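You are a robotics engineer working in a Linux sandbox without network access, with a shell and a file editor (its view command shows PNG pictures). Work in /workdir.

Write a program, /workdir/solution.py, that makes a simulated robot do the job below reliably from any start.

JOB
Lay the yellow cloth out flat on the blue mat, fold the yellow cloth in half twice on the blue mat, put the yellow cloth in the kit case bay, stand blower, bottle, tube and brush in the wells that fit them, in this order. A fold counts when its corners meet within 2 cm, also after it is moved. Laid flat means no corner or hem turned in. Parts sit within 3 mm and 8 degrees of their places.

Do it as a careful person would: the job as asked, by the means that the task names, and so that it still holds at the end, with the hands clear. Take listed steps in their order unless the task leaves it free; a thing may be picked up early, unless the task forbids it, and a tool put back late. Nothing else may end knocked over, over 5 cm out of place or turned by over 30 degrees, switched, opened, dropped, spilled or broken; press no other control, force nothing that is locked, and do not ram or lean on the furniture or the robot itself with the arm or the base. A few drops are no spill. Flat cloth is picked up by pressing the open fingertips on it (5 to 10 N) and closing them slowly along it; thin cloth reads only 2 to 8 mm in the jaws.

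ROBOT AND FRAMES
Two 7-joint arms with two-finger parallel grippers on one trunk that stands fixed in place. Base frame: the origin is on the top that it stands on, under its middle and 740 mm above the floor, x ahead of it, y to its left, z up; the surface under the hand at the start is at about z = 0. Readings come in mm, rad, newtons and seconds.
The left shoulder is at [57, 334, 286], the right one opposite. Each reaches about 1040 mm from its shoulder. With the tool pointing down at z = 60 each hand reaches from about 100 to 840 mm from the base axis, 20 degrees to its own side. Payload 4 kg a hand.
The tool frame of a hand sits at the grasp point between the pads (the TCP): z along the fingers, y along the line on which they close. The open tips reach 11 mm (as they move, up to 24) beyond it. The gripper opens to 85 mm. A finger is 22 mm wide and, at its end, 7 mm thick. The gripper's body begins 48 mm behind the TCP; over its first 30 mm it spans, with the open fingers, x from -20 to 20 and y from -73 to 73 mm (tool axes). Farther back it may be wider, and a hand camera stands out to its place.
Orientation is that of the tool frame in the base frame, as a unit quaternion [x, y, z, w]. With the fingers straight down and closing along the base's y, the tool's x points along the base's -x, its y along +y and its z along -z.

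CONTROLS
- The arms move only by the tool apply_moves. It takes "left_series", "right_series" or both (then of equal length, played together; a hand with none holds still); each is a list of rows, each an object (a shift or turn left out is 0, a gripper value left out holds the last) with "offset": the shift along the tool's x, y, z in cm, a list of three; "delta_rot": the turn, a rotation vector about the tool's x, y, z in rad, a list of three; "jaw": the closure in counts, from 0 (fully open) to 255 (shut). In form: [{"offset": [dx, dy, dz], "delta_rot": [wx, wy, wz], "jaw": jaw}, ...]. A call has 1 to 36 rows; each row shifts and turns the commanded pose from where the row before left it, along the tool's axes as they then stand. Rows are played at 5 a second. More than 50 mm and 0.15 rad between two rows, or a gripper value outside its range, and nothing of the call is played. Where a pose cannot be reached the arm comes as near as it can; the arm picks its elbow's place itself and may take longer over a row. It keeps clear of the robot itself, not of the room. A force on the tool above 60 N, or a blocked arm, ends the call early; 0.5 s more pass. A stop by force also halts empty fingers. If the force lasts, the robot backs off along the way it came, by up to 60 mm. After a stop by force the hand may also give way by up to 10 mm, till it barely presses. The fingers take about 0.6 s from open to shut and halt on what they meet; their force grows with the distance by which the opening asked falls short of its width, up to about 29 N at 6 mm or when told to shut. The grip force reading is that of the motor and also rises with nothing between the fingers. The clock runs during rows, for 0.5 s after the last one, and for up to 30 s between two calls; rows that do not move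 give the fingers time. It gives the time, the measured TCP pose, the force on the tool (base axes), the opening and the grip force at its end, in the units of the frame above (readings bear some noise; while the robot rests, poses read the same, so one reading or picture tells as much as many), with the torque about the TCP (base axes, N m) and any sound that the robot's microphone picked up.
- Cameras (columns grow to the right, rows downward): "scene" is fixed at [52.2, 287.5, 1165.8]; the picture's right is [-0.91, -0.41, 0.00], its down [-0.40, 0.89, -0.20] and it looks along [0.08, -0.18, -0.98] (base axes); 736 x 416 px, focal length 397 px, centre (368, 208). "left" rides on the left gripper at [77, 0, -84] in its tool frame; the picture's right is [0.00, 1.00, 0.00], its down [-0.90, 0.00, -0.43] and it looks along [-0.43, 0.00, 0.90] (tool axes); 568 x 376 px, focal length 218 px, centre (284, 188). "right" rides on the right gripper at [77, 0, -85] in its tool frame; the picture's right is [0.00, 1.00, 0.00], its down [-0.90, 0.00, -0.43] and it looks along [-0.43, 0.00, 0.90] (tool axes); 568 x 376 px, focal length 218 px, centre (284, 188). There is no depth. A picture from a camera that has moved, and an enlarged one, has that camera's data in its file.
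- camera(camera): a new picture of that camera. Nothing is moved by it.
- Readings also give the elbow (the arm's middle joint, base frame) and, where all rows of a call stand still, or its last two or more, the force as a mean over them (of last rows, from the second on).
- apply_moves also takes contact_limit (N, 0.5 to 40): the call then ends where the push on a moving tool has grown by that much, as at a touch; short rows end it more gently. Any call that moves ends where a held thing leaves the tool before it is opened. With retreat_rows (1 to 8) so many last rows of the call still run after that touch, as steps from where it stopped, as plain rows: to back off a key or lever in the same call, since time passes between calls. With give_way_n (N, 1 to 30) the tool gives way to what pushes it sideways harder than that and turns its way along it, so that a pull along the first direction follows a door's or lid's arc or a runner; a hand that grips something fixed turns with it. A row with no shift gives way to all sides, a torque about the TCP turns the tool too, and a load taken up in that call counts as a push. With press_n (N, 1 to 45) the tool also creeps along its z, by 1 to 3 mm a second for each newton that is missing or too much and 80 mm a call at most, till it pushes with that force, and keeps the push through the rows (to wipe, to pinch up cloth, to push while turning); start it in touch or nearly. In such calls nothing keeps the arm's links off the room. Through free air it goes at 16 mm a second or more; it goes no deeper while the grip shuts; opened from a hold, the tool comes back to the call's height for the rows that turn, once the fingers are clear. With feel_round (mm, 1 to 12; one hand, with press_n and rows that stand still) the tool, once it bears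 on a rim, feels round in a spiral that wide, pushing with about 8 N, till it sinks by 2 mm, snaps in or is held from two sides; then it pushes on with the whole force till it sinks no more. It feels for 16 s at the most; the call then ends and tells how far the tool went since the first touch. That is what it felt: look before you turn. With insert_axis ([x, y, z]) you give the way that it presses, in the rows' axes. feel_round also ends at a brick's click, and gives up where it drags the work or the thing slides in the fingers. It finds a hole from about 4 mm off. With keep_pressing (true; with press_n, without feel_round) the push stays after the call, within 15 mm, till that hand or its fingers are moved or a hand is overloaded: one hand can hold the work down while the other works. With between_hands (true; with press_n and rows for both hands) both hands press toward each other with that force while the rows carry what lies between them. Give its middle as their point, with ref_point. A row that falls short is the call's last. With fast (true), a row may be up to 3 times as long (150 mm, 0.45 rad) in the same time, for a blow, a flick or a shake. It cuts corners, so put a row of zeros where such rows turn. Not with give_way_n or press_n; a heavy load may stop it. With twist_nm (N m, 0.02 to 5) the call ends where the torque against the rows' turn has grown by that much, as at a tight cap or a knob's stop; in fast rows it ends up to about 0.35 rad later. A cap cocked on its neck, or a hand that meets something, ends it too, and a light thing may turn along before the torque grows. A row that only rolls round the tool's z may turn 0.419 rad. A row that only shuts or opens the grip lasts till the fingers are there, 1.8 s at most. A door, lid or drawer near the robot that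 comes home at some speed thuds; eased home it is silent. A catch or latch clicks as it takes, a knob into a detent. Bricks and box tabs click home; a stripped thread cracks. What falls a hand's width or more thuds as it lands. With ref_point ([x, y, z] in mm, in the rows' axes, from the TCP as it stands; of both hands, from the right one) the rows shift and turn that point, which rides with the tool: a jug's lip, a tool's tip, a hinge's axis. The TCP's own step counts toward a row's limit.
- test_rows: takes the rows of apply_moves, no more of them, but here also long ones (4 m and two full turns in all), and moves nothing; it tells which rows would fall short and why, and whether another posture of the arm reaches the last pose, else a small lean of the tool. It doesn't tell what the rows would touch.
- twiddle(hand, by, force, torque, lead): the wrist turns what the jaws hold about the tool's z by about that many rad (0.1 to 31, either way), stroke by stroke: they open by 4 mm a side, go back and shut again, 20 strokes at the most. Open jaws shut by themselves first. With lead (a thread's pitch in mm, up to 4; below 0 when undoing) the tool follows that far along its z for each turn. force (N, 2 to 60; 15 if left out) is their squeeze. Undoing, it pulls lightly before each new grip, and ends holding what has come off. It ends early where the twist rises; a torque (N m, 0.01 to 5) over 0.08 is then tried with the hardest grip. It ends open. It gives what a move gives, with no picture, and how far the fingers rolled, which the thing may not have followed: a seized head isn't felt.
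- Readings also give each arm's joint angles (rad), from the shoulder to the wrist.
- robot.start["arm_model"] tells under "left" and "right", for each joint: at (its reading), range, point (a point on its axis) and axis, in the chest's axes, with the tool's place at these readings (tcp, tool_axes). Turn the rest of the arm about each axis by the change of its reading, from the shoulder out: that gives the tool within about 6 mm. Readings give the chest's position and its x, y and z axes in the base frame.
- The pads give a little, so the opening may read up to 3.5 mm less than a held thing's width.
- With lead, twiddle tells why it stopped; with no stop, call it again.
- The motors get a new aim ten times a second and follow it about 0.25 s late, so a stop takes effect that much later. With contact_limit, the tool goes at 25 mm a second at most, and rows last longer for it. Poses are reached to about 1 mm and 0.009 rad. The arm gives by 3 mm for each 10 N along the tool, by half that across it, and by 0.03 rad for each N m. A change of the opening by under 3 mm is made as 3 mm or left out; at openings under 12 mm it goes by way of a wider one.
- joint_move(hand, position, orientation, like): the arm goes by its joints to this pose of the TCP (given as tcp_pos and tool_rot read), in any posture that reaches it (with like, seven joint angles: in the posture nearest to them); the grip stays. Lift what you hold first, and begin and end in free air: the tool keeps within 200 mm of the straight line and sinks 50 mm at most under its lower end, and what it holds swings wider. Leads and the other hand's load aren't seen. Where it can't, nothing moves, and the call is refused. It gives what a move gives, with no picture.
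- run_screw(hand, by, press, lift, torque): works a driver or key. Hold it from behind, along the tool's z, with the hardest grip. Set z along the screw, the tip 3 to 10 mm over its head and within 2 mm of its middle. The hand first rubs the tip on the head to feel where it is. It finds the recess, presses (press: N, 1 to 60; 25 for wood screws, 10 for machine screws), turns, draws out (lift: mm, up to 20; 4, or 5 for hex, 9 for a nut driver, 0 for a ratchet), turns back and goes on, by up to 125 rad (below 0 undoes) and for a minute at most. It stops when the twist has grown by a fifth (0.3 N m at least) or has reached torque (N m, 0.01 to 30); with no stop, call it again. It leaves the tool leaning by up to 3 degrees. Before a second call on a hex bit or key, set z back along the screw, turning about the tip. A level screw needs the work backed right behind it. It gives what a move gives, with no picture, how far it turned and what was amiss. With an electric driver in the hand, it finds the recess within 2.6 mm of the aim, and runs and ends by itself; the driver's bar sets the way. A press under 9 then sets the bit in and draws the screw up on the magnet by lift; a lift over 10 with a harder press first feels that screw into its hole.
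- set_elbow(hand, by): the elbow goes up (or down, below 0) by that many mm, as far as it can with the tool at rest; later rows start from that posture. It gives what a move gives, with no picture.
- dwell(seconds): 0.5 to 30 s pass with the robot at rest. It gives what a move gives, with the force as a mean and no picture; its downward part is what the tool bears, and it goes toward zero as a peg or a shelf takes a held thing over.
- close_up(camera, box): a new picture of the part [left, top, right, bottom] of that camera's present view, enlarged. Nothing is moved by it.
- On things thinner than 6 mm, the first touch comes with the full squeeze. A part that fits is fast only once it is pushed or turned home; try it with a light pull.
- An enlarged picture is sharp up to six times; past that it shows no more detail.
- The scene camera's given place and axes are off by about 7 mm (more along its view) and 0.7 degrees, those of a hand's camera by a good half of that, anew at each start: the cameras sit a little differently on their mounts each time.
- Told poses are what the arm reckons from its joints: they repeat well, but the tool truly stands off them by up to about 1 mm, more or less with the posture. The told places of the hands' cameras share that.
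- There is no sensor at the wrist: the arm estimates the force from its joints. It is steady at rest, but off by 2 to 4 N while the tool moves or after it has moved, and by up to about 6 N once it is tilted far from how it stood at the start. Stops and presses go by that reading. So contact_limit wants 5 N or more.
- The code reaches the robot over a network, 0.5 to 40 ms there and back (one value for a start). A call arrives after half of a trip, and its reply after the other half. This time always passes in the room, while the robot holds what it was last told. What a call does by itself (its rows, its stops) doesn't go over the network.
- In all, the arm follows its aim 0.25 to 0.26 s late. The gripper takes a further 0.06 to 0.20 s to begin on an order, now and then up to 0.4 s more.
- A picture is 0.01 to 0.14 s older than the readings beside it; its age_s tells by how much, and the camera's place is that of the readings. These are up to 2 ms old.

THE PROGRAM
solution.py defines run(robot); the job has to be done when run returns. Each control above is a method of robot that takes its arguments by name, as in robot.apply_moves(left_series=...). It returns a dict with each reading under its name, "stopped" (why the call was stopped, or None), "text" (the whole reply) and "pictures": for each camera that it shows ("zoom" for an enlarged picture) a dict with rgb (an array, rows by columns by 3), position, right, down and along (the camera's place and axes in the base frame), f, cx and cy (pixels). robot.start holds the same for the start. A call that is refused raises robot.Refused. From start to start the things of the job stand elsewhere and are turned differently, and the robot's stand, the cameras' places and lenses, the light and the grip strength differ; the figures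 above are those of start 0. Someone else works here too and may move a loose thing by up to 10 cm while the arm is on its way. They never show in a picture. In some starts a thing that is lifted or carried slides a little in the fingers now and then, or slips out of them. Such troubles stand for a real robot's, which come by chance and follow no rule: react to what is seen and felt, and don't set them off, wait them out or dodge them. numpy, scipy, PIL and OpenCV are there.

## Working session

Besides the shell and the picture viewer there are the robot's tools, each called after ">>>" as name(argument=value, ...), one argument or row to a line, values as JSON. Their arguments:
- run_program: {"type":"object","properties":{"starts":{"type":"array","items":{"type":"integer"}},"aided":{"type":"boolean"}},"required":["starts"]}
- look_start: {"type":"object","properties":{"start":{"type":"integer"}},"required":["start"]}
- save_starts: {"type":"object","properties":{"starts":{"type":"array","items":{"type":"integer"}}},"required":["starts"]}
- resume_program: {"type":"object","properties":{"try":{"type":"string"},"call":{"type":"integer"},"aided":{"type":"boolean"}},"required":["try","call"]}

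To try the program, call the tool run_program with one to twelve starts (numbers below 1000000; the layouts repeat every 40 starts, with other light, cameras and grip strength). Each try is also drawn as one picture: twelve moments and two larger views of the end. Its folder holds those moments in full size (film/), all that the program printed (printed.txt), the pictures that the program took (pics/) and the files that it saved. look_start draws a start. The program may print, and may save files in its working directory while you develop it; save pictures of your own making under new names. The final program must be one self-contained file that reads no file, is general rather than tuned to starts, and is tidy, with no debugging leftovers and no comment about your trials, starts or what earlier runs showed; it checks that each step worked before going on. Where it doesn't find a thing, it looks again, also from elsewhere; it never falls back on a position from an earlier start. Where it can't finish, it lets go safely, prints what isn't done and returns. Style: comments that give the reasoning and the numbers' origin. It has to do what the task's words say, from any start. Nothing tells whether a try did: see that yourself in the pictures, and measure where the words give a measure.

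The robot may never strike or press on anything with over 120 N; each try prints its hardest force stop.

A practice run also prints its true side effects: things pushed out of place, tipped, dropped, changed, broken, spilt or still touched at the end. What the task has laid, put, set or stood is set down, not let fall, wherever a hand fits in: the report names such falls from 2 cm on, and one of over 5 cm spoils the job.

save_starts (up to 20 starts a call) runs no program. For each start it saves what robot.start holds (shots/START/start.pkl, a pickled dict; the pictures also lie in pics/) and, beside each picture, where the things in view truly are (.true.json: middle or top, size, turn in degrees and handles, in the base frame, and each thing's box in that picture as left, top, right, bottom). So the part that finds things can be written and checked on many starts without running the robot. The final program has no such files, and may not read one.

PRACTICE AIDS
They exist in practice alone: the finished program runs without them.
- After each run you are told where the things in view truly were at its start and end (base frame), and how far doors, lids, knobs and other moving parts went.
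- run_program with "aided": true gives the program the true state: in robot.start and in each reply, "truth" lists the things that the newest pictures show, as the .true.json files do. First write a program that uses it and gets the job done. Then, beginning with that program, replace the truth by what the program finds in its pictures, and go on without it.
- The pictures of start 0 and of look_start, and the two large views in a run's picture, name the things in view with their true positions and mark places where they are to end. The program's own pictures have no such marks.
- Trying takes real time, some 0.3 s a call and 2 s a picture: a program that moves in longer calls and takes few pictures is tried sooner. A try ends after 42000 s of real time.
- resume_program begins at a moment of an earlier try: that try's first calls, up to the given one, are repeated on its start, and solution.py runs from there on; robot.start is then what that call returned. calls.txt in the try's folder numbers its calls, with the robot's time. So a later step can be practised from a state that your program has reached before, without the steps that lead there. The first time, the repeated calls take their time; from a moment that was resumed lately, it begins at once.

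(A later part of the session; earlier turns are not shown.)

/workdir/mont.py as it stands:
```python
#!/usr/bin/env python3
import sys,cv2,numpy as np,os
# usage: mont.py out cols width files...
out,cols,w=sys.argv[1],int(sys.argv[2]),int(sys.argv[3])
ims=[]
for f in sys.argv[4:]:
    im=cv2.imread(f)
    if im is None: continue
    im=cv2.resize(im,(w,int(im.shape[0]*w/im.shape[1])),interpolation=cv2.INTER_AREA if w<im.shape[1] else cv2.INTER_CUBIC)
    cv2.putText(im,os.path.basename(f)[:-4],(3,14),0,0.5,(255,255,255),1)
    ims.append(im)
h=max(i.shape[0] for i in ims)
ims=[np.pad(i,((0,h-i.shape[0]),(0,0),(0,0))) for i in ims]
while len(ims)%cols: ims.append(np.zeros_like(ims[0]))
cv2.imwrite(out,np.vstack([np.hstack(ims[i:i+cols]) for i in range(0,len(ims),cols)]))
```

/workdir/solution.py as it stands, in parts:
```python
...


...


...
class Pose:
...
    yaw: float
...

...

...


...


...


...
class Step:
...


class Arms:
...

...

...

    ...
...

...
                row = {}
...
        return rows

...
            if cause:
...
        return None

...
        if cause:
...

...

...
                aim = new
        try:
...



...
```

View /workdir/pics/a.png

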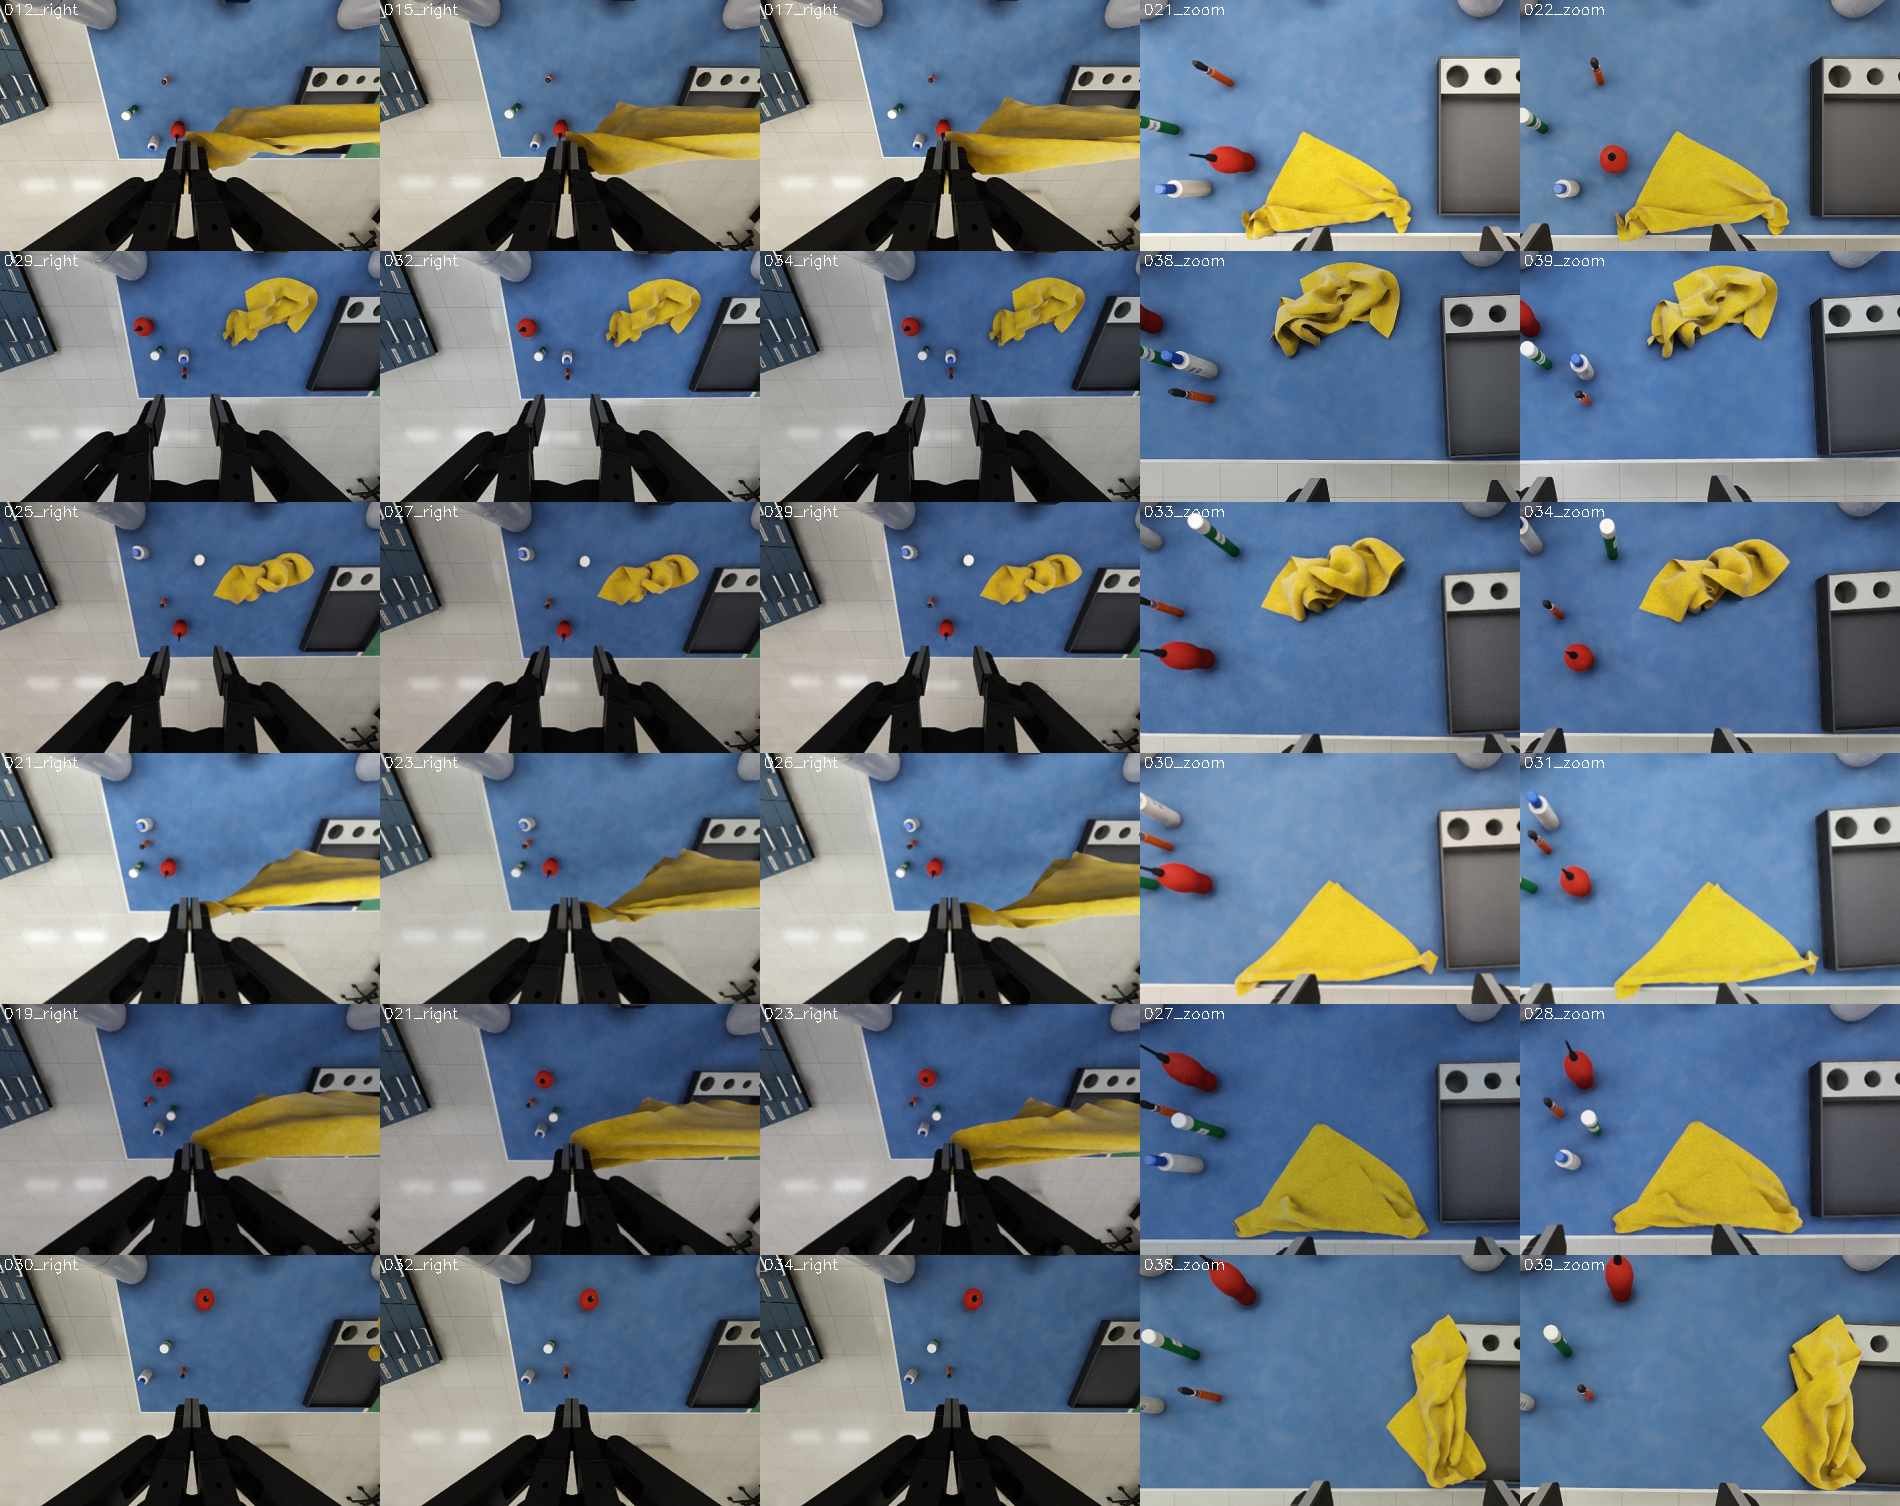

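```bash
cd /workdir && python3 - <<'E'
import pickle,numpy as np
for s in range(28):
    d=pickle.load(open(f'shots/{s}/start.pkl','rb'))
    if s%3==0 or d['left_joint angles'][6]<2 or d['right_joint angles'][6]<2: print(s,d['left_tcp_pos'],d['right_tcp_pos'],d['left_tool_rot'],d['right_tool_rot'],d['left_joint angles'],d['right_joint angles'])
E
cd dev && cat > core.py <<'E'
from dataclasses import dataclass, replace
import itertools

import cv2
import numpy as np
from scipy import ndimage
from scipy.optimize import least_squares
from scipy.spatial.transform import Rotation

# Lengths are in mm and angles in degrees, in the base frame, unless a name says otherwise.

HANDS = ("left", "right")
SIDE = {"left": 1, "right": -1}
OTHER = {"left": "right", "right": "left"}
TOOL_DOWN = np.diag([-1.0, 1.0, -1.0])
JAW_MAX = 85.0
ROW_S, ROW_RAD, CALL_ROWS = 0.2, 0.14, 36  # apply_moves' row time and limits, the turn with a margin
FULL_SPEED = 240.0                         # mm/s: 48 of the 50 mm allowed in a row

# From arm_model: the wrist lies 310 behind the TCP; with links of 421 and 314 and the elbow's
# stop at 145 degrees it can be 243 to 735 from the shoulder. A margin is kept at both ends.
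SHOULDER = {hand: np.array([60.0, 330.0 * SIDE[hand], 286.0]) for hand in HANDS}
WRIST_BACK = 310.0
WRIST_NEAR, WRIST_FAR = 256.0, 712.0
YAW_MARGIN = 25.0  # the last joint stops 5 short of a half turn; the elbow's swing takes up the rest


class Trouble(Exception):
    """A step did not work; the message says what was seen or felt."""


def unit(vector):
    return np.asarray(vector, float) / max(np.linalg.norm(vector), 1e-9)


def heading(angle):
    return np.array([np.cos(np.radians(angle)), np.sin(np.radians(angle))])


def bearing(vector):
    return float(np.degrees(np.arctan2(vector[1], vector[0])))


def wrap(angle):
    return (angle + 180.0) % 360.0 - 180.0


def left_of(vector):
    return np.array([-vector[1], vector[0]])


def at_height(xy, z):
    xy = np.asarray(xy, float)[..., :2]
    return np.concatenate([xy, np.full(xy.shape[:-1] + (1,), float(z))], axis=-1)


def tip_reach(opening):
    """How far the tips stand beyond the TCP: an arc through the stated 11 (open) and 24 (shut)."""
    return 24.4 - 57.0 + np.sqrt(57.0 ** 2 - (opening / 2 - 5.0) ** 2)


# ---------------------------------------------------------------- moving the arms


@dataclass(frozen=True, eq=False)
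class Pose:
    """A hand's pose. At yaw 0 it closes along y, with its camera toward the robot; yaw is not
    wrapped, so that a turn never crosses the wrist's stop. lean points where the wrist leans to."""
    pos: np.ndarray
    yaw: float
    lean: np.ndarray = (0.0, 0.0)

    def __post_init__(self):
        object.__setattr__(self, "pos", np.array(self.pos, float))
        object.__setattr__(self, "lean", np.array(self.lean, float))

    @property
    def axes(self):
        lean = Rotation.from_rotvec([-self.lean[1], self.lean[0], 0.0], degrees=True)
        return (lean * Rotation.from_euler("z", self.yaw, degrees=True)).as_matrix() @ TOOL_DOWN

    @property
    def wrist(self):
        return self.pos - WRIST_BACK * self.axes[:, 2]

    def moved(self, shift):
        return replace(self, pos=self.pos + shift)

    def raised(self, by):
        return self.moved([0.0, 0.0, by])

    def toward(self, other, share):
        return Pose(self.pos + share * (other.pos - self.pos), self.yaw + share * (other.yaw - self.yaw),
                    self.lean + share * (other.lean - self.lean))


def tilted(pos, yaw, tilt):
    """A pose tilted about the closing line, with the camera on the upper side."""
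    return Pose(pos, yaw, tilt * heading(yaw))


def middle_yaw(hand, pose):
    """The yaw at which the last joint is at zero: the camera then faces away from the shoulder."""
    return bearing(pose.wrist - SHOULDER[hand]) + 180.0 * SIDE[hand]


def unwound(hand, pose):
    """The same pose, its yaw counted within the wrist's range."""
    middle = middle_yaw(hand, pose)
    return replace(pose, yaw=middle + wrap(pose.yaw - middle))


def in_reach(hand, pose):
    span = np.linalg.norm(pose.wrist - SHOULDER[hand])
    return WRIST_NEAR < span < WRIST_FAR and abs(pose.yaw - middle_yaw(hand, pose)) < 180.0 - YAW_MARGIN


@dataclass
class Step:
    """One straight stretch for one or both hands; the jaws go evenly to their new opening."""
    poses: dict = None
    jaws: dict = None
    speed: float = FULL_SPEED
    rows: int = 1


class Arms:
    """Turns absolute poses into apply_moves' relative rows and keeps the newest readings."""

    def __init__(self, robot):
        self.robot = robot
        self.readings = dict(robot.start)
        self.aim, self.jaw = {}, {}
        for hand in HANDS:
            self.aim[hand] = self.first_pose(hand)
            self.jaw[hand] = self.width(hand)

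    def first_pose(self, hand):
        pose = self.measured(hand, 0.0)
        last_joint = np.degrees(self.readings[hand + "_joint angles"][6])
        return self.measured(hand, middle_yaw(hand, pose) - SIDE[hand] * last_joint)

    def measured(self, hand, near_yaw):
        axes = Rotation.from_quat(self.readings[hand + "_tool_rot"]).as_matrix()
        back = -axes[:, 2]
        lean = unit(back[:2]) * np.degrees(np.arctan2(np.linalg.norm(back[:2]), back[2]))
        upright = Rotation.from_rotvec([lean[1], -lean[0], 0.0], degrees=True).as_matrix() @ axes
        yaw = near_yaw + wrap(bearing(-upright[:, 0]) - near_yaw)
        return Pose(self.readings[hand + "_tcp_pos"], yaw, lean)

    def pose(self, hand):
        return self.measured(hand, self.aim[hand].yaw)

    def width(self, hand):
        return self.readings[hand + "_width"]

    def force(self, hand):
        return np.array(self.readings[hand + "_ft_force"], float)

    def rows_for(self, steps, hands):
        """The rows of these steps, each with the aims and openings that it leads to."""
        aim, jaw, rows = dict(self.aim), dict(self.jaw), []
        for step in steps:
            first, first_jaw = dict(aim), dict(jaw)
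            goal, count = {**aim, **(step.poses or {})}, step.rows
            for hand in hands:
                shift = np.linalg.norm(goal[hand].pos - aim[hand].pos)
                marks = [aim[hand].toward(goal[hand], share).axes for share in np.linspace(0, 1, 5)]
                turn = 4 * max(Rotation.from_matrix(a.T @ b).magnitude() for a, b in zip(marks, marks[1:]))
                count = max(count, int(np.ceil(shift / (step.speed * ROW_S))), int(np.ceil(turn / ROW_RAD)))
            for share in np.arange(1, count + 1) / count:
                row = {}
                for hand in hands:
                    new, axes = first[hand].toward(goal[hand], share), aim[hand].axes
                    row[hand] = {"offset": (axes.T @ (new.pos - aim[hand].pos) / 10).tolist(),
                                 "delta_rot": Rotation.from_matrix(axes.T @ new.axes).as_rotvec().tolist()}
                    aim[hand] = new
                    if hand in (step.jaws or {}):
                        jaw[hand] = first_jaw[hand] + share * (step.jaws[hand] - first_jaw[hand])
                        row[hand]["jaw"] = int(np.clip(round(255 * (1 - jaw[hand] / JAW_MAX)), 0, 255))
                rows.append((row, dict(aim), dict(jaw)))
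        return rows

    def move(self, *steps, **options):
        """Plays the steps. Returns why they ended early, or None."""
        hands = [hand for hand in HANDS if any(hand in {**(s.poses or {}), **(s.jaws or {})} for s in steps)]
        rows = self.rows_for(steps, hands)
        for first in range(0, len(rows), CALL_ROWS):
            part = rows[first:first + CALL_ROWS]
            series = {hand + "_series": [row[hand] for row, _, _ in part] for hand in hands}
            reply = self.robot.apply_moves(**series, **options)
            self.readings.update(reply)
            _, self.aim, self.jaw = part[-1]
            short = [line for line in reply["text"].splitlines() if "out of reach" in line]
            cause = reply["stopped"] or (short[0] if short else None)
            for hand in hands:
                # Rows add to the robot's own aim, which is known only from the readings after a
                # stop. Pressed on the table the tool stands off its aim, so no reading is taken there.
                seen = self.pose(hand)
                astray = np.linalg.norm(seen.pos - self.aim[hand].pos) > 1.5 and seen.pos[2] > 60
                if cause or astray or "press_n" in options:
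                    self.aim[hand] = seen
            if cause:
                return cause
        return None

    def go(self, *steps, **options):
        """Plays steps that have to run to their end."""
        cause = self.move(*steps, **options)
        if cause:
            raise Trouble(f"a move ended early: {cause}")

    def settle(self, *steps):
        """Plays steps that end in free air and rests there, so that pictures and readings agree."""
        self.go(*steps, Step(rows=2))
        for hand in steps[-1].poses:
            self.aim[hand] = replace(self.aim[hand], pos=self.pose(hand).pos)

    def can_follow(self, hand, poses):
        """Asks the robot whether the hand can go through these poses from where it is."""
        rows, aim = [], self.aim[hand]
        for goal in poses:
            first, count = aim, int(abs(goal.yaw - aim.yaw) // 45) + 1
            for share in np.arange(1, count + 1) / count:
                new = first.toward(goal, share)
                rows.append({"offset": (aim.axes.T @ (new.pos - aim.pos) / 10).tolist(),
                             "delta_rot": Rotation.from_matrix(aim.axes.T @ new.axes).as_rotvec().tolist()})
                aim = new
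        try:
            return "every row is in reach" in self.robot.test_rows(**{hand + "_series": rows})["text"]
        except self.robot.Refused:
            return False


E
cat > spy.py <<'E'

import time
class Spy:
    """dev wrapper: logs notable replies and keeps the truth"""
    def __init__(s,robot):
        s._r=robot;s.Refused=robot.Refused;s.start=dict(robot.start);s.truth={};s.clock=0;s.n=0
        if 'left_tcp_pos' not in s.start or 'scene' not in s.start.get('pictures',{}):
            s.start.update(s.dwell(seconds=.5));s.start['pictures']=s.camera(camera='scene')['pictures']
        s.note(s.start)
        global SPY;SPY=s
    def note(s,r):
        for t in r.get('truth') or []: s.truth[t['name']]=t
        s.clock=r.get('clock',s.clock)
    def __getattr__(s,k):
        f=getattr(s._r,k)
        def g(**kw):
            s.n+=1
            r=f(**kw);s.note(r)
            if k in('apply_moves','dwell','joint_move','set_elbow'):
                extra=[l[:170] for l in r['text'].split('\n') if not l.startswith(('left_','right_','chest','clock','left joints','right joints'))]
                if extra and 'changed by as much' not in extra[0]: print(f"[#{s.n} {s.clock:.0f}s]",extra)
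            return r
        return g
    def cloth(s):
        t=s.truth.get('yellow cloth')
        return '' if t is None else f"{np.array(t['own_corners']).astype(int).tolist()} top {t['top_z']:.0f} open {t['lies_open']}".replace(', ',',')
    def corners(s): return np.array(s.truth['yellow cloth']['own_corners'])
E
cat > e4.py <<'E'
def shots(r,tag=''):
    for h in HANDS: r.close_up(camera=h,box=[94,0,474,252])
    print(f'#{r.n} {r.clock:.0f}s',tag,r.cloth())
def lookstep(yc=30): return Step({h:tilted([340,yc+150*SIDE[h],320],90*SIDE[h],25) for h in HANDS},{h:85 for h in HANDS})
def pinch(a,P,w=36):
    a.go(Step({h:p.raised(70) for h,p in P.items()},{h:w for h in P}),Step({h:p.raised(10) for h,p in P.items()}),Step({h:p.raised(-1) for h,p in P.items()},speed=30),Step(P,{h:0 for h in P},rows=5))
    print('  pinch',{h:(a.width(h),a.force(h)[2].item()) for h in P})
def run(robot):
    r=Spy(robot);a=Arms(r)
    # apex corner with the right hand, left end with the left
    pinch(a,dict(left=Pose([505,215,23],150),right=Pose([318,21,23],-90)))
    def at(d,x,z,yc=30): return {h:Pose([x,yc+SIDE[h]*d/2,z],SIDE[h]*135) for h in HANDS}
    a.go(Step({h:a.aim[h].raised(100) for h in HANDS}),Step(at(250,300,380)))
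    f0=None
    for d in range(250,330,12):
        a.go(Step(at(d,300,380)));f=(a.force('right')[1]-a.force('left')[1])/2;print(d,round(f,1),end=' | ')
        if f>2.6: break
    d-=14
    a.go(Step(at(d,110,370)),Step(at(d,190,270),speed=150),Step(at(d,440,50),speed=150),Step(at(d,480,27),speed=100),Step(jaws={h:40 for h in HANDS},rows=3),Step(at(d,480,90)),lookstep())
    shots(r)
    c=r.corners();i=np.argsort(c[:,0])[:2];i=i[np.argsort(-c[i,1])]
    mid=c.mean(0)[:2];P={}
    for h,k in zip(HANDS,i):
        q=c[k,:2]+[10,-SIDE[h]*14]
        for t in range(0,40,2):
            p=tilted([*q,0],90*SIDE[h],-t);p=p.moved(-p.axes@[11*(t>0),0,24.4]+[0,0,-1.5])
            if in_reach(h,p): break
        P[h]=p;print(h,t)
    pinch(a,P)
    for h in HANDS: r.camera(camera=h)
    def at(d,x,z,yc=10): return {h:Pose([x,yc+SIDE[h]*d/2,z],SIDE[h]*90) for h in HANDS}
    a.go(Step({h:a.aim[h].raised(100) for h in HANDS}),Step(at(250,250,380)))
    print(r.cloth())
    for d in range(250,330,10):
        a.go(Step(at(d,250,380)));f=(a.force('right')[1]-a.force('left')[1])/2;print(d,round(f,1),end=' | ')
        if f>2.6: break
    d-=14
    a.go(Step(at(d,110,370)),Step(at(d,190,270),speed=150),Step(at(d,440,50),speed=150),Step(at(d,480,27),speed=100),Step(jaws={h:40 for h in HANDS},rows=3),Step(at(d,480,90)),lookstep())
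    shots(r)
    r.dwell(seconds=.5)
E
cat core.py spy.py e4.py > ../solution.py
```

```text
0 [468.9, 274.8, 247.8] [454.9, -69.3, 255.9] [0.0, 1.0, 0.0, 0.0] [-0.002, 1.0, 0.0, 0.001] [-0.653, 0.625, -1.281, 1.667, 0.618, 1.325, 2.405] [0.328, 0.464, -0.393, 1.463, 0.183, 1.25, 2.405]
3 [472.8, 267.8, 315.5] [429.5, -163.0, 314.1] [0.0, 1.0, 0.001, 0.001] [0.0, 1.0, 0.0, 0.0] [-0.529, 0.433, -1.021, 1.496, 0.372, 1.419, 2.635] [-0.136, 0.326, -0.764, 1.539, 0.227, 1.368, 2.492]
6 [511.8, 274.3, 251.5] [496.5, -221.1, 268.7] [0.0, 1.0, 0.0, 0.001] [0.0, 1.0, 0.0, 0.0] [-0.572, 0.709, -1.253, 1.522, 0.679, 1.401, 2.419] [-0.353, 0.541, -0.963, 1.503, 0.45, 1.335, 2.492]
8 [368.7, 79.9, 341.1] [553.1, -428.3, 245.3] [-0.001, 1.0, 0.0, 0.0] [0.0, 1.0, -0.001, 0.0] [0.433, 0.225, -0.314, 1.504, 0.07, 1.424, 2.391] [0.316, 0.614, 0.901, 1.407, -0.482, 1.349, -2.543]
9 [406.8, 214.6, 298.2] [507.9, -192.8, 242.8] [0.0, 1.0, 0.0, 0.001] [0.0, 1.0, 0.0, 0.0] [-0.6, 0.401, -1.278, 1.691, 0.394, 1.344, 2.395] [-0.222, 0.572, -0.848, 1.494, 0.44, 1.274, 2.464]
12 [447.1, 108.0, 241.4] [510.1, -343.2, 284.8] [0.0, 1.0, 0.0, 0.0] [0.0, 1.0, 0.0, 0.001] [0.195, 0.429, -0.471, 1.583, 0.206, 1.18, 2.433] [0.674, 0.52, 1.134, 1.515, -0.475, 1.407, -2.653]
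15 [450.3, 92.1, 299.5] [491.4, -233.3, 288.9] [0.0, 1.0, 0.0, -0.001] [0.001, 1.0, 0.001, 0.001] [0.206, 0.417, -0.517, 1.414, 0.204, 1.367, 2.414] [-0.452, 0.56, -1.115, 1.482, 0.504, 1.41, 2.459]
18 [419.7, 189.1, 262.4] [427.1, -170.0, 261.4] [-0.001, 1.0, -0.001, 0.001] [-0.001, 1.0, 0.0, 0.0] [-0.105, 0.29, -0.613, 1.726, 0.178, 1.18, 2.583] [-0.15, 0.36, -0.761, 1.681, 0.264, 1.206, 2.47]
21 [540.8, 54.4, 310.6] [537.0, -405.5, 270.3] [0.0, 1.0, 0.0, 0.0] [-0.001, 1.0, 0.0, 0.001] [0.33, 0.642, -0.41, 0.988, 0.241, 1.553, 2.471] [0.419, 0.565, 0.981, 1.429, -0.469, 1.393, -2.571]
24 [413.2, 203.3, 341.7] [451.1, -91.4, 311.1] [-0.001, 1.0, 0.0, 0.0] [-0.001, 1.0, 0.0, 0.001] [-0.197, 0.209, -0.67, 1.559, 0.131, 1.419, 2.658] [0.283, 0.394, -0.4, 1.384, 0.154, 1.393, 2.461]
27 [366.3, 88.5, 335.3] [413.7, -200.2, 332.2] [-0.001, 1.0, -0.002, 0.0] [0.001, 1.0, 0.0, -0.001] [0.41, 0.208, -0.318, 1.545, 0.063, 1.398, 2.407] [-0.527, 0.389, -1.246, 1.571, 0.37, 1.45, 2.4]
```

>>> resume_program(
  try="006_start6",
  call=25,
  aided=true,
)

```text
start 6: the program crashed; ended at 64 s after 13 calls; force stops 0; side effects: oc cloth is still touched; picture: runs/007_start6/film.png
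truly, at the start (base frame, mm): yellow cloth middle [315.0, 42.0, 19.0], its own corners [[336.0, -80.0, 13.0], [301.0, 7.0, 1.0], [380.0, 123.0, 1.0], [253.0, 9.0, 11.0]], 22% lying open; blue mat top [235.0, 60.0, 0.0], turned 90.0 degrees; kit case bay top [377.0, 360.0, 4.0], turned 90.0 degrees; air blower middle [221.0, -201.0, 58.0], turned -140.0 degrees; lens fluid bottle middle [385.0, -224.0, 40.0], turned -7.0 degrees; swab tube middle [321.0, -176.0, 40.0], turned 85.0 degrees; lens brush middle [290.0, -248.0, 37.0], turned 128.0 degrees; kit case middle [345.0, 360.0, 14.0], turned 90.0 degrees
truly, at the end (base frame, mm): yellow cloth middle [368.0, 31.0, 22.0], its own corners [[233.0, -54.0, 67.0], [431.0, -94.0, 19.0], [442.0, 176.0, 3.0], [328.0, 98.0, 1.0]], 41% lying open; blue mat top [235.0, 60.0, 0.0], turned 90.0 degrees; kit case bay top [376.0, 364.0, 4.0], turned 91.0 degrees; air blower middle [221.0, -201.0, 58.0], turned -140.0 degrees; lens fluid bottle middle [385.0, -224.0, 40.0], turned -7.0 degrees; swab tube middle [321.0, -176.0, 40.0], turned 85.0 degrees; lens brush middle [290.0, -248.0, 37.0], turned 128.0 degrees; kit case middle [344.0, 363.0, 14.0], turned 91.0 degrees
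  pinch {'left': (4.0, 8.2), 'right': (2.0, 6.7)}
250 1.8 | 262 2.7 | #9 53s  [[250,-46,10],[484,-87,18],[474,177,1],[362,118,2]] top 33 open 0.47
left 0
right 0
  pinch {'left': (8.4, 8.2), 'right': (7.2, 9.6)}
[#13 64s] ['stopped in row 3 (left hand): the held thing left the tool; the commanded pose is now the measured one']
Traceback (most recent call last):
  File "solution.py", line 293, in run
    a.go(Step({h:a.aim[h].raised(100) for h in HANDS}),Step(at(250,250,380)))
    ~~~~^^^^^^^^^^^^^^^^^^^^^^^^^^^^^^^^^^^^^^^^^^^^^^^^^^^^^^^^^^^^^^^^^^^^^
  File "solution.py", line 211, in go
    raise Trouble(f"a move ended early: {cause}")
<run_path>.Trouble: a move ended early: stopped in row 3 (left hand): the held thing left the tool; the commanded pose is now the measured one
```

```bash
cd /workdir; d=$(ls -d runs/* | tail -1); ls $d/pics/*.png | tail -8; tail -3 $d/calls.txt; ./mont.py pics/a.png 3 500 $(ls $d/pics/*.png | tail -6)
```

```text
runs/007_start6/pics/029_zoom.png
runs/007_start6/pics/031_scene.png
runs/007_start6/pics/040_zoom.png
runs/007_start6/pics/041_zoom.png
runs/007_start6/pics/044_left.png
runs/007_start6/pics/045_right.png
36 63.1 s camera
37 63.1 s camera
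38 64.2 s apply_moves
```

View /workdir/pics/a.png

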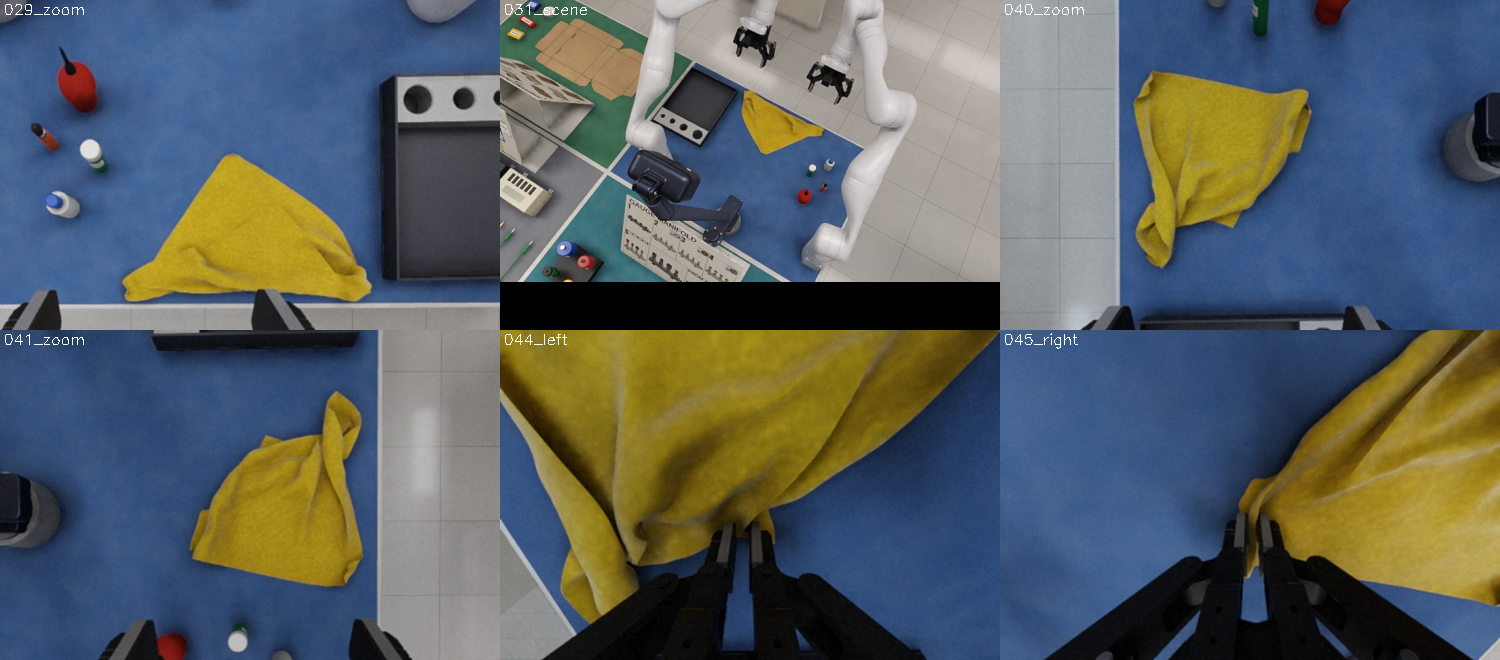

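```bash
cd /workdir; d=runs/007_start6; ls $d/film; tail -14 $d/calls.txt; python3 - <<'E'
import cv2,glob,numpy as np
ims=[cv2.imread(f) for f in sorted(glob.glob('runs/007_start6/film/*.png'))]
print(ims[0].shape)
ims=[cv2.resize(i[0:250,280:560],None,fx=1.5,fy=1.5,interpolation=cv2.INTER_CUBIC) for i in ims[2:10]]
cv2.imwrite('pics/a.png',np.vstack([np.hstack(ims[i:i+4]) for i in (0,4)]))
E
```

```text
00_0s.png
01_11s.png
02_17s.png
03_17s.png
04_28s.png
05_31s.png
06_39s.png
07_44s.png
08_53s.png
09_53s.png
10_63s.png
11_64s.png
25 29.7 s close_up
26 30.7 s dwell
27 30.7 s camera
28 38.6 s apply_moves
29 41.9 s apply_moves
30 43.3 s apply_moves
31 44.0 s apply_moves
32 53.2 s apply_moves
33 53.2 s close_up
34 53.2 s close_up
35 63.1 s apply_moves
36 63.1 s camera
37 63.1 s camera
38 64.2 s apply_moves
(400, 640, 3)
```

View /workdir/pics/a.png

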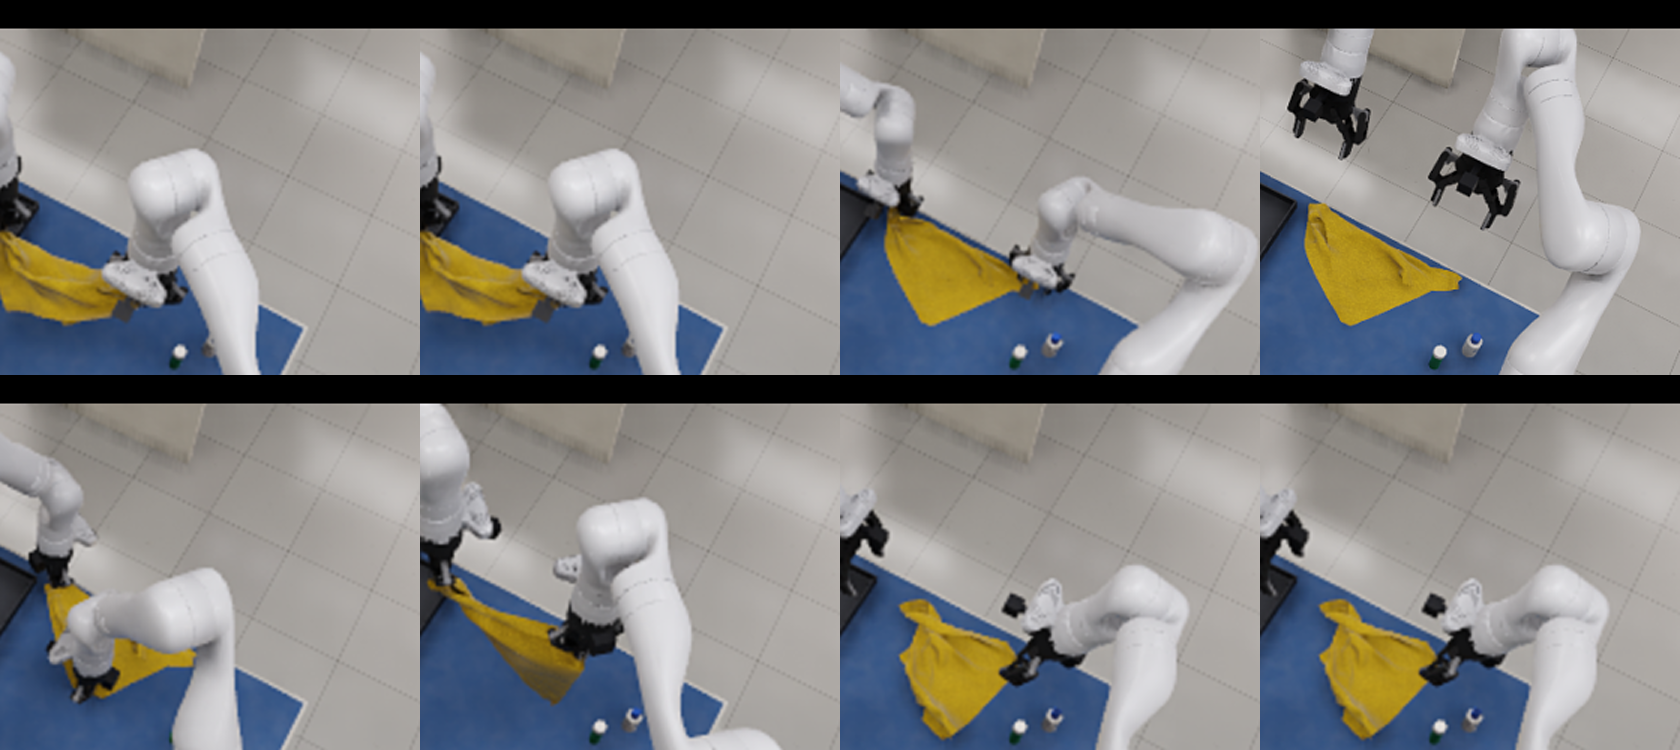

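```bash
cd /workdir
cd dev && cat > e5.py <<'E'
def zoom_at(r,a,hand,P,half):
    p=a.pose(hand);R=p.axes
    pos=p.pos+R@[77,0,-85];ax=R@np.array([[0,1,0],[-.9026,0,-.4305],[-.4305,0,.9026]]).T
    q=(np.array(P)-pos)@ax;f=r.start['pictures'][hand]['f']
    u,v=284+f*q[0]/q[2],188+f*q[1]/q[2];w=min(284,max(48,f*half/q[2]));h=w*376/568
    u=np.clip(u,w,568-w);v=np.clip(v,h,376-h)
    r.close_up(camera=hand,box=[int(u-w),int(v-h),int(u+w),int(v+h)])
def run(robot):
    r=Spy(robot);a=Arms(r);T={k:np.array(v['centre']) for k,v in r.truth.items() if 'centre' in v}
    print({h:(r.start['pictures'][h]['f'],round(a.aim[h].yaw)) for h in HANDS})
    cx,cy,_=T['kit case'];yc=cy-320;S=np.array([cx-112,cy,26])
    def tr(*s):
        try: a.settle(*s)
        except Trouble as e: pass
    tr(Step({h:tilted([cx+110,yc+140*SIDE[h],330],20*SIDE[h],25) for h in HANDS}))
    for h in HANDS: r.camera(camera=h);zoom_at(r,a,h,S,140)
    r.camera(camera='scene')
    tr(Step(dict(left=tilted([S[0]+60,cy+60,220],75,25))));zoom_at(r,a,'left',S,200)
    tr(Step(dict(left=tilted([430,560,400],75,25))))
    for pos,yaw,t in(([S[0]+20,cy-90,170],-85,30),([S[0]+60,cy-80,170],-150,25),([S[0]+70,cy-100,170],-25,10)):
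        tr(Step(dict(right=tilted(pos,yaw,t))));zoom_at(r,a,'right',S,190)
    print(r.clock)
    for dy in(-75,-14,37,80):
        print(dy,[(y,t) for y in(-110,-90,-70,-50,-30) for t in(25,40) if in_reach('right',tilted([S[0],cy+dy,55],y,t)) and not a.can_follow('right',[tilted([S[0],cy+dy,170],y,t),tilted([S[0],cy+dy,55],y,t)])],
          [(y,t) for y in(-110,-90,-70,-50,-30) for t in(25,40) if in_reach('right',tilted([S[0],cy+dy,55],y,t))])
    tr(Step(dict(right=tilted([400,yc-100,250],-25,20))))
    for k in('air blower','lens fluid bottle','swab tube','lens brush'):
        p=unwound('right',tilted([*(T[k][:2]+[150,40]),150],-20,50))
        if in_reach('right',p) and a.can_follow('right',[p]):
            tr(Step(dict(right=p)));zoom_at(r,a,'right',T[k],110);print(k,end=' ')
    tr(Step(dict(left=Pose([400,yc+150,200],270),right=Pose([400,yc-150,200],-270))))
    print(r.clock)
    tr(Step(dict(left=Pose([400,yc+30,200],270),right=Pose([400,yc-30,200],-270)),speed=100));print(a.pose('left').pos-a.pose('right').pos)
    tr(Step(dict(left=Pose([400,yc+80,200],270,[0,12]),right=Pose([400,yc-80,200],-270,[0,-12]))))
    tr(Step(dict(left=Pose([400,yc+15,200],270,[0,12]),right=Pose([400,yc-15,200],-270,[0,-12])),speed=60));print(a.pose('left').pos-a.pose('right').pos)
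    tr(Step(dict(left=Pose([400,yc+200,200],270,[0,12]),right=Pose([400,yc-100,200],-270,[0,-12]))))
    tr(Step(dict(left=tilted([400,yc+200,250],90,95),right=Pose([400,yc-50,150],-180)),dict(right=40)));r.camera(camera='left')
    tr(Step(dict(right=Pose([400,yc-50,150],-90))));r.camera(camera='left')
E
cat core.py spy.py e5.py > ../solution.py
```

```text
(no output)
```

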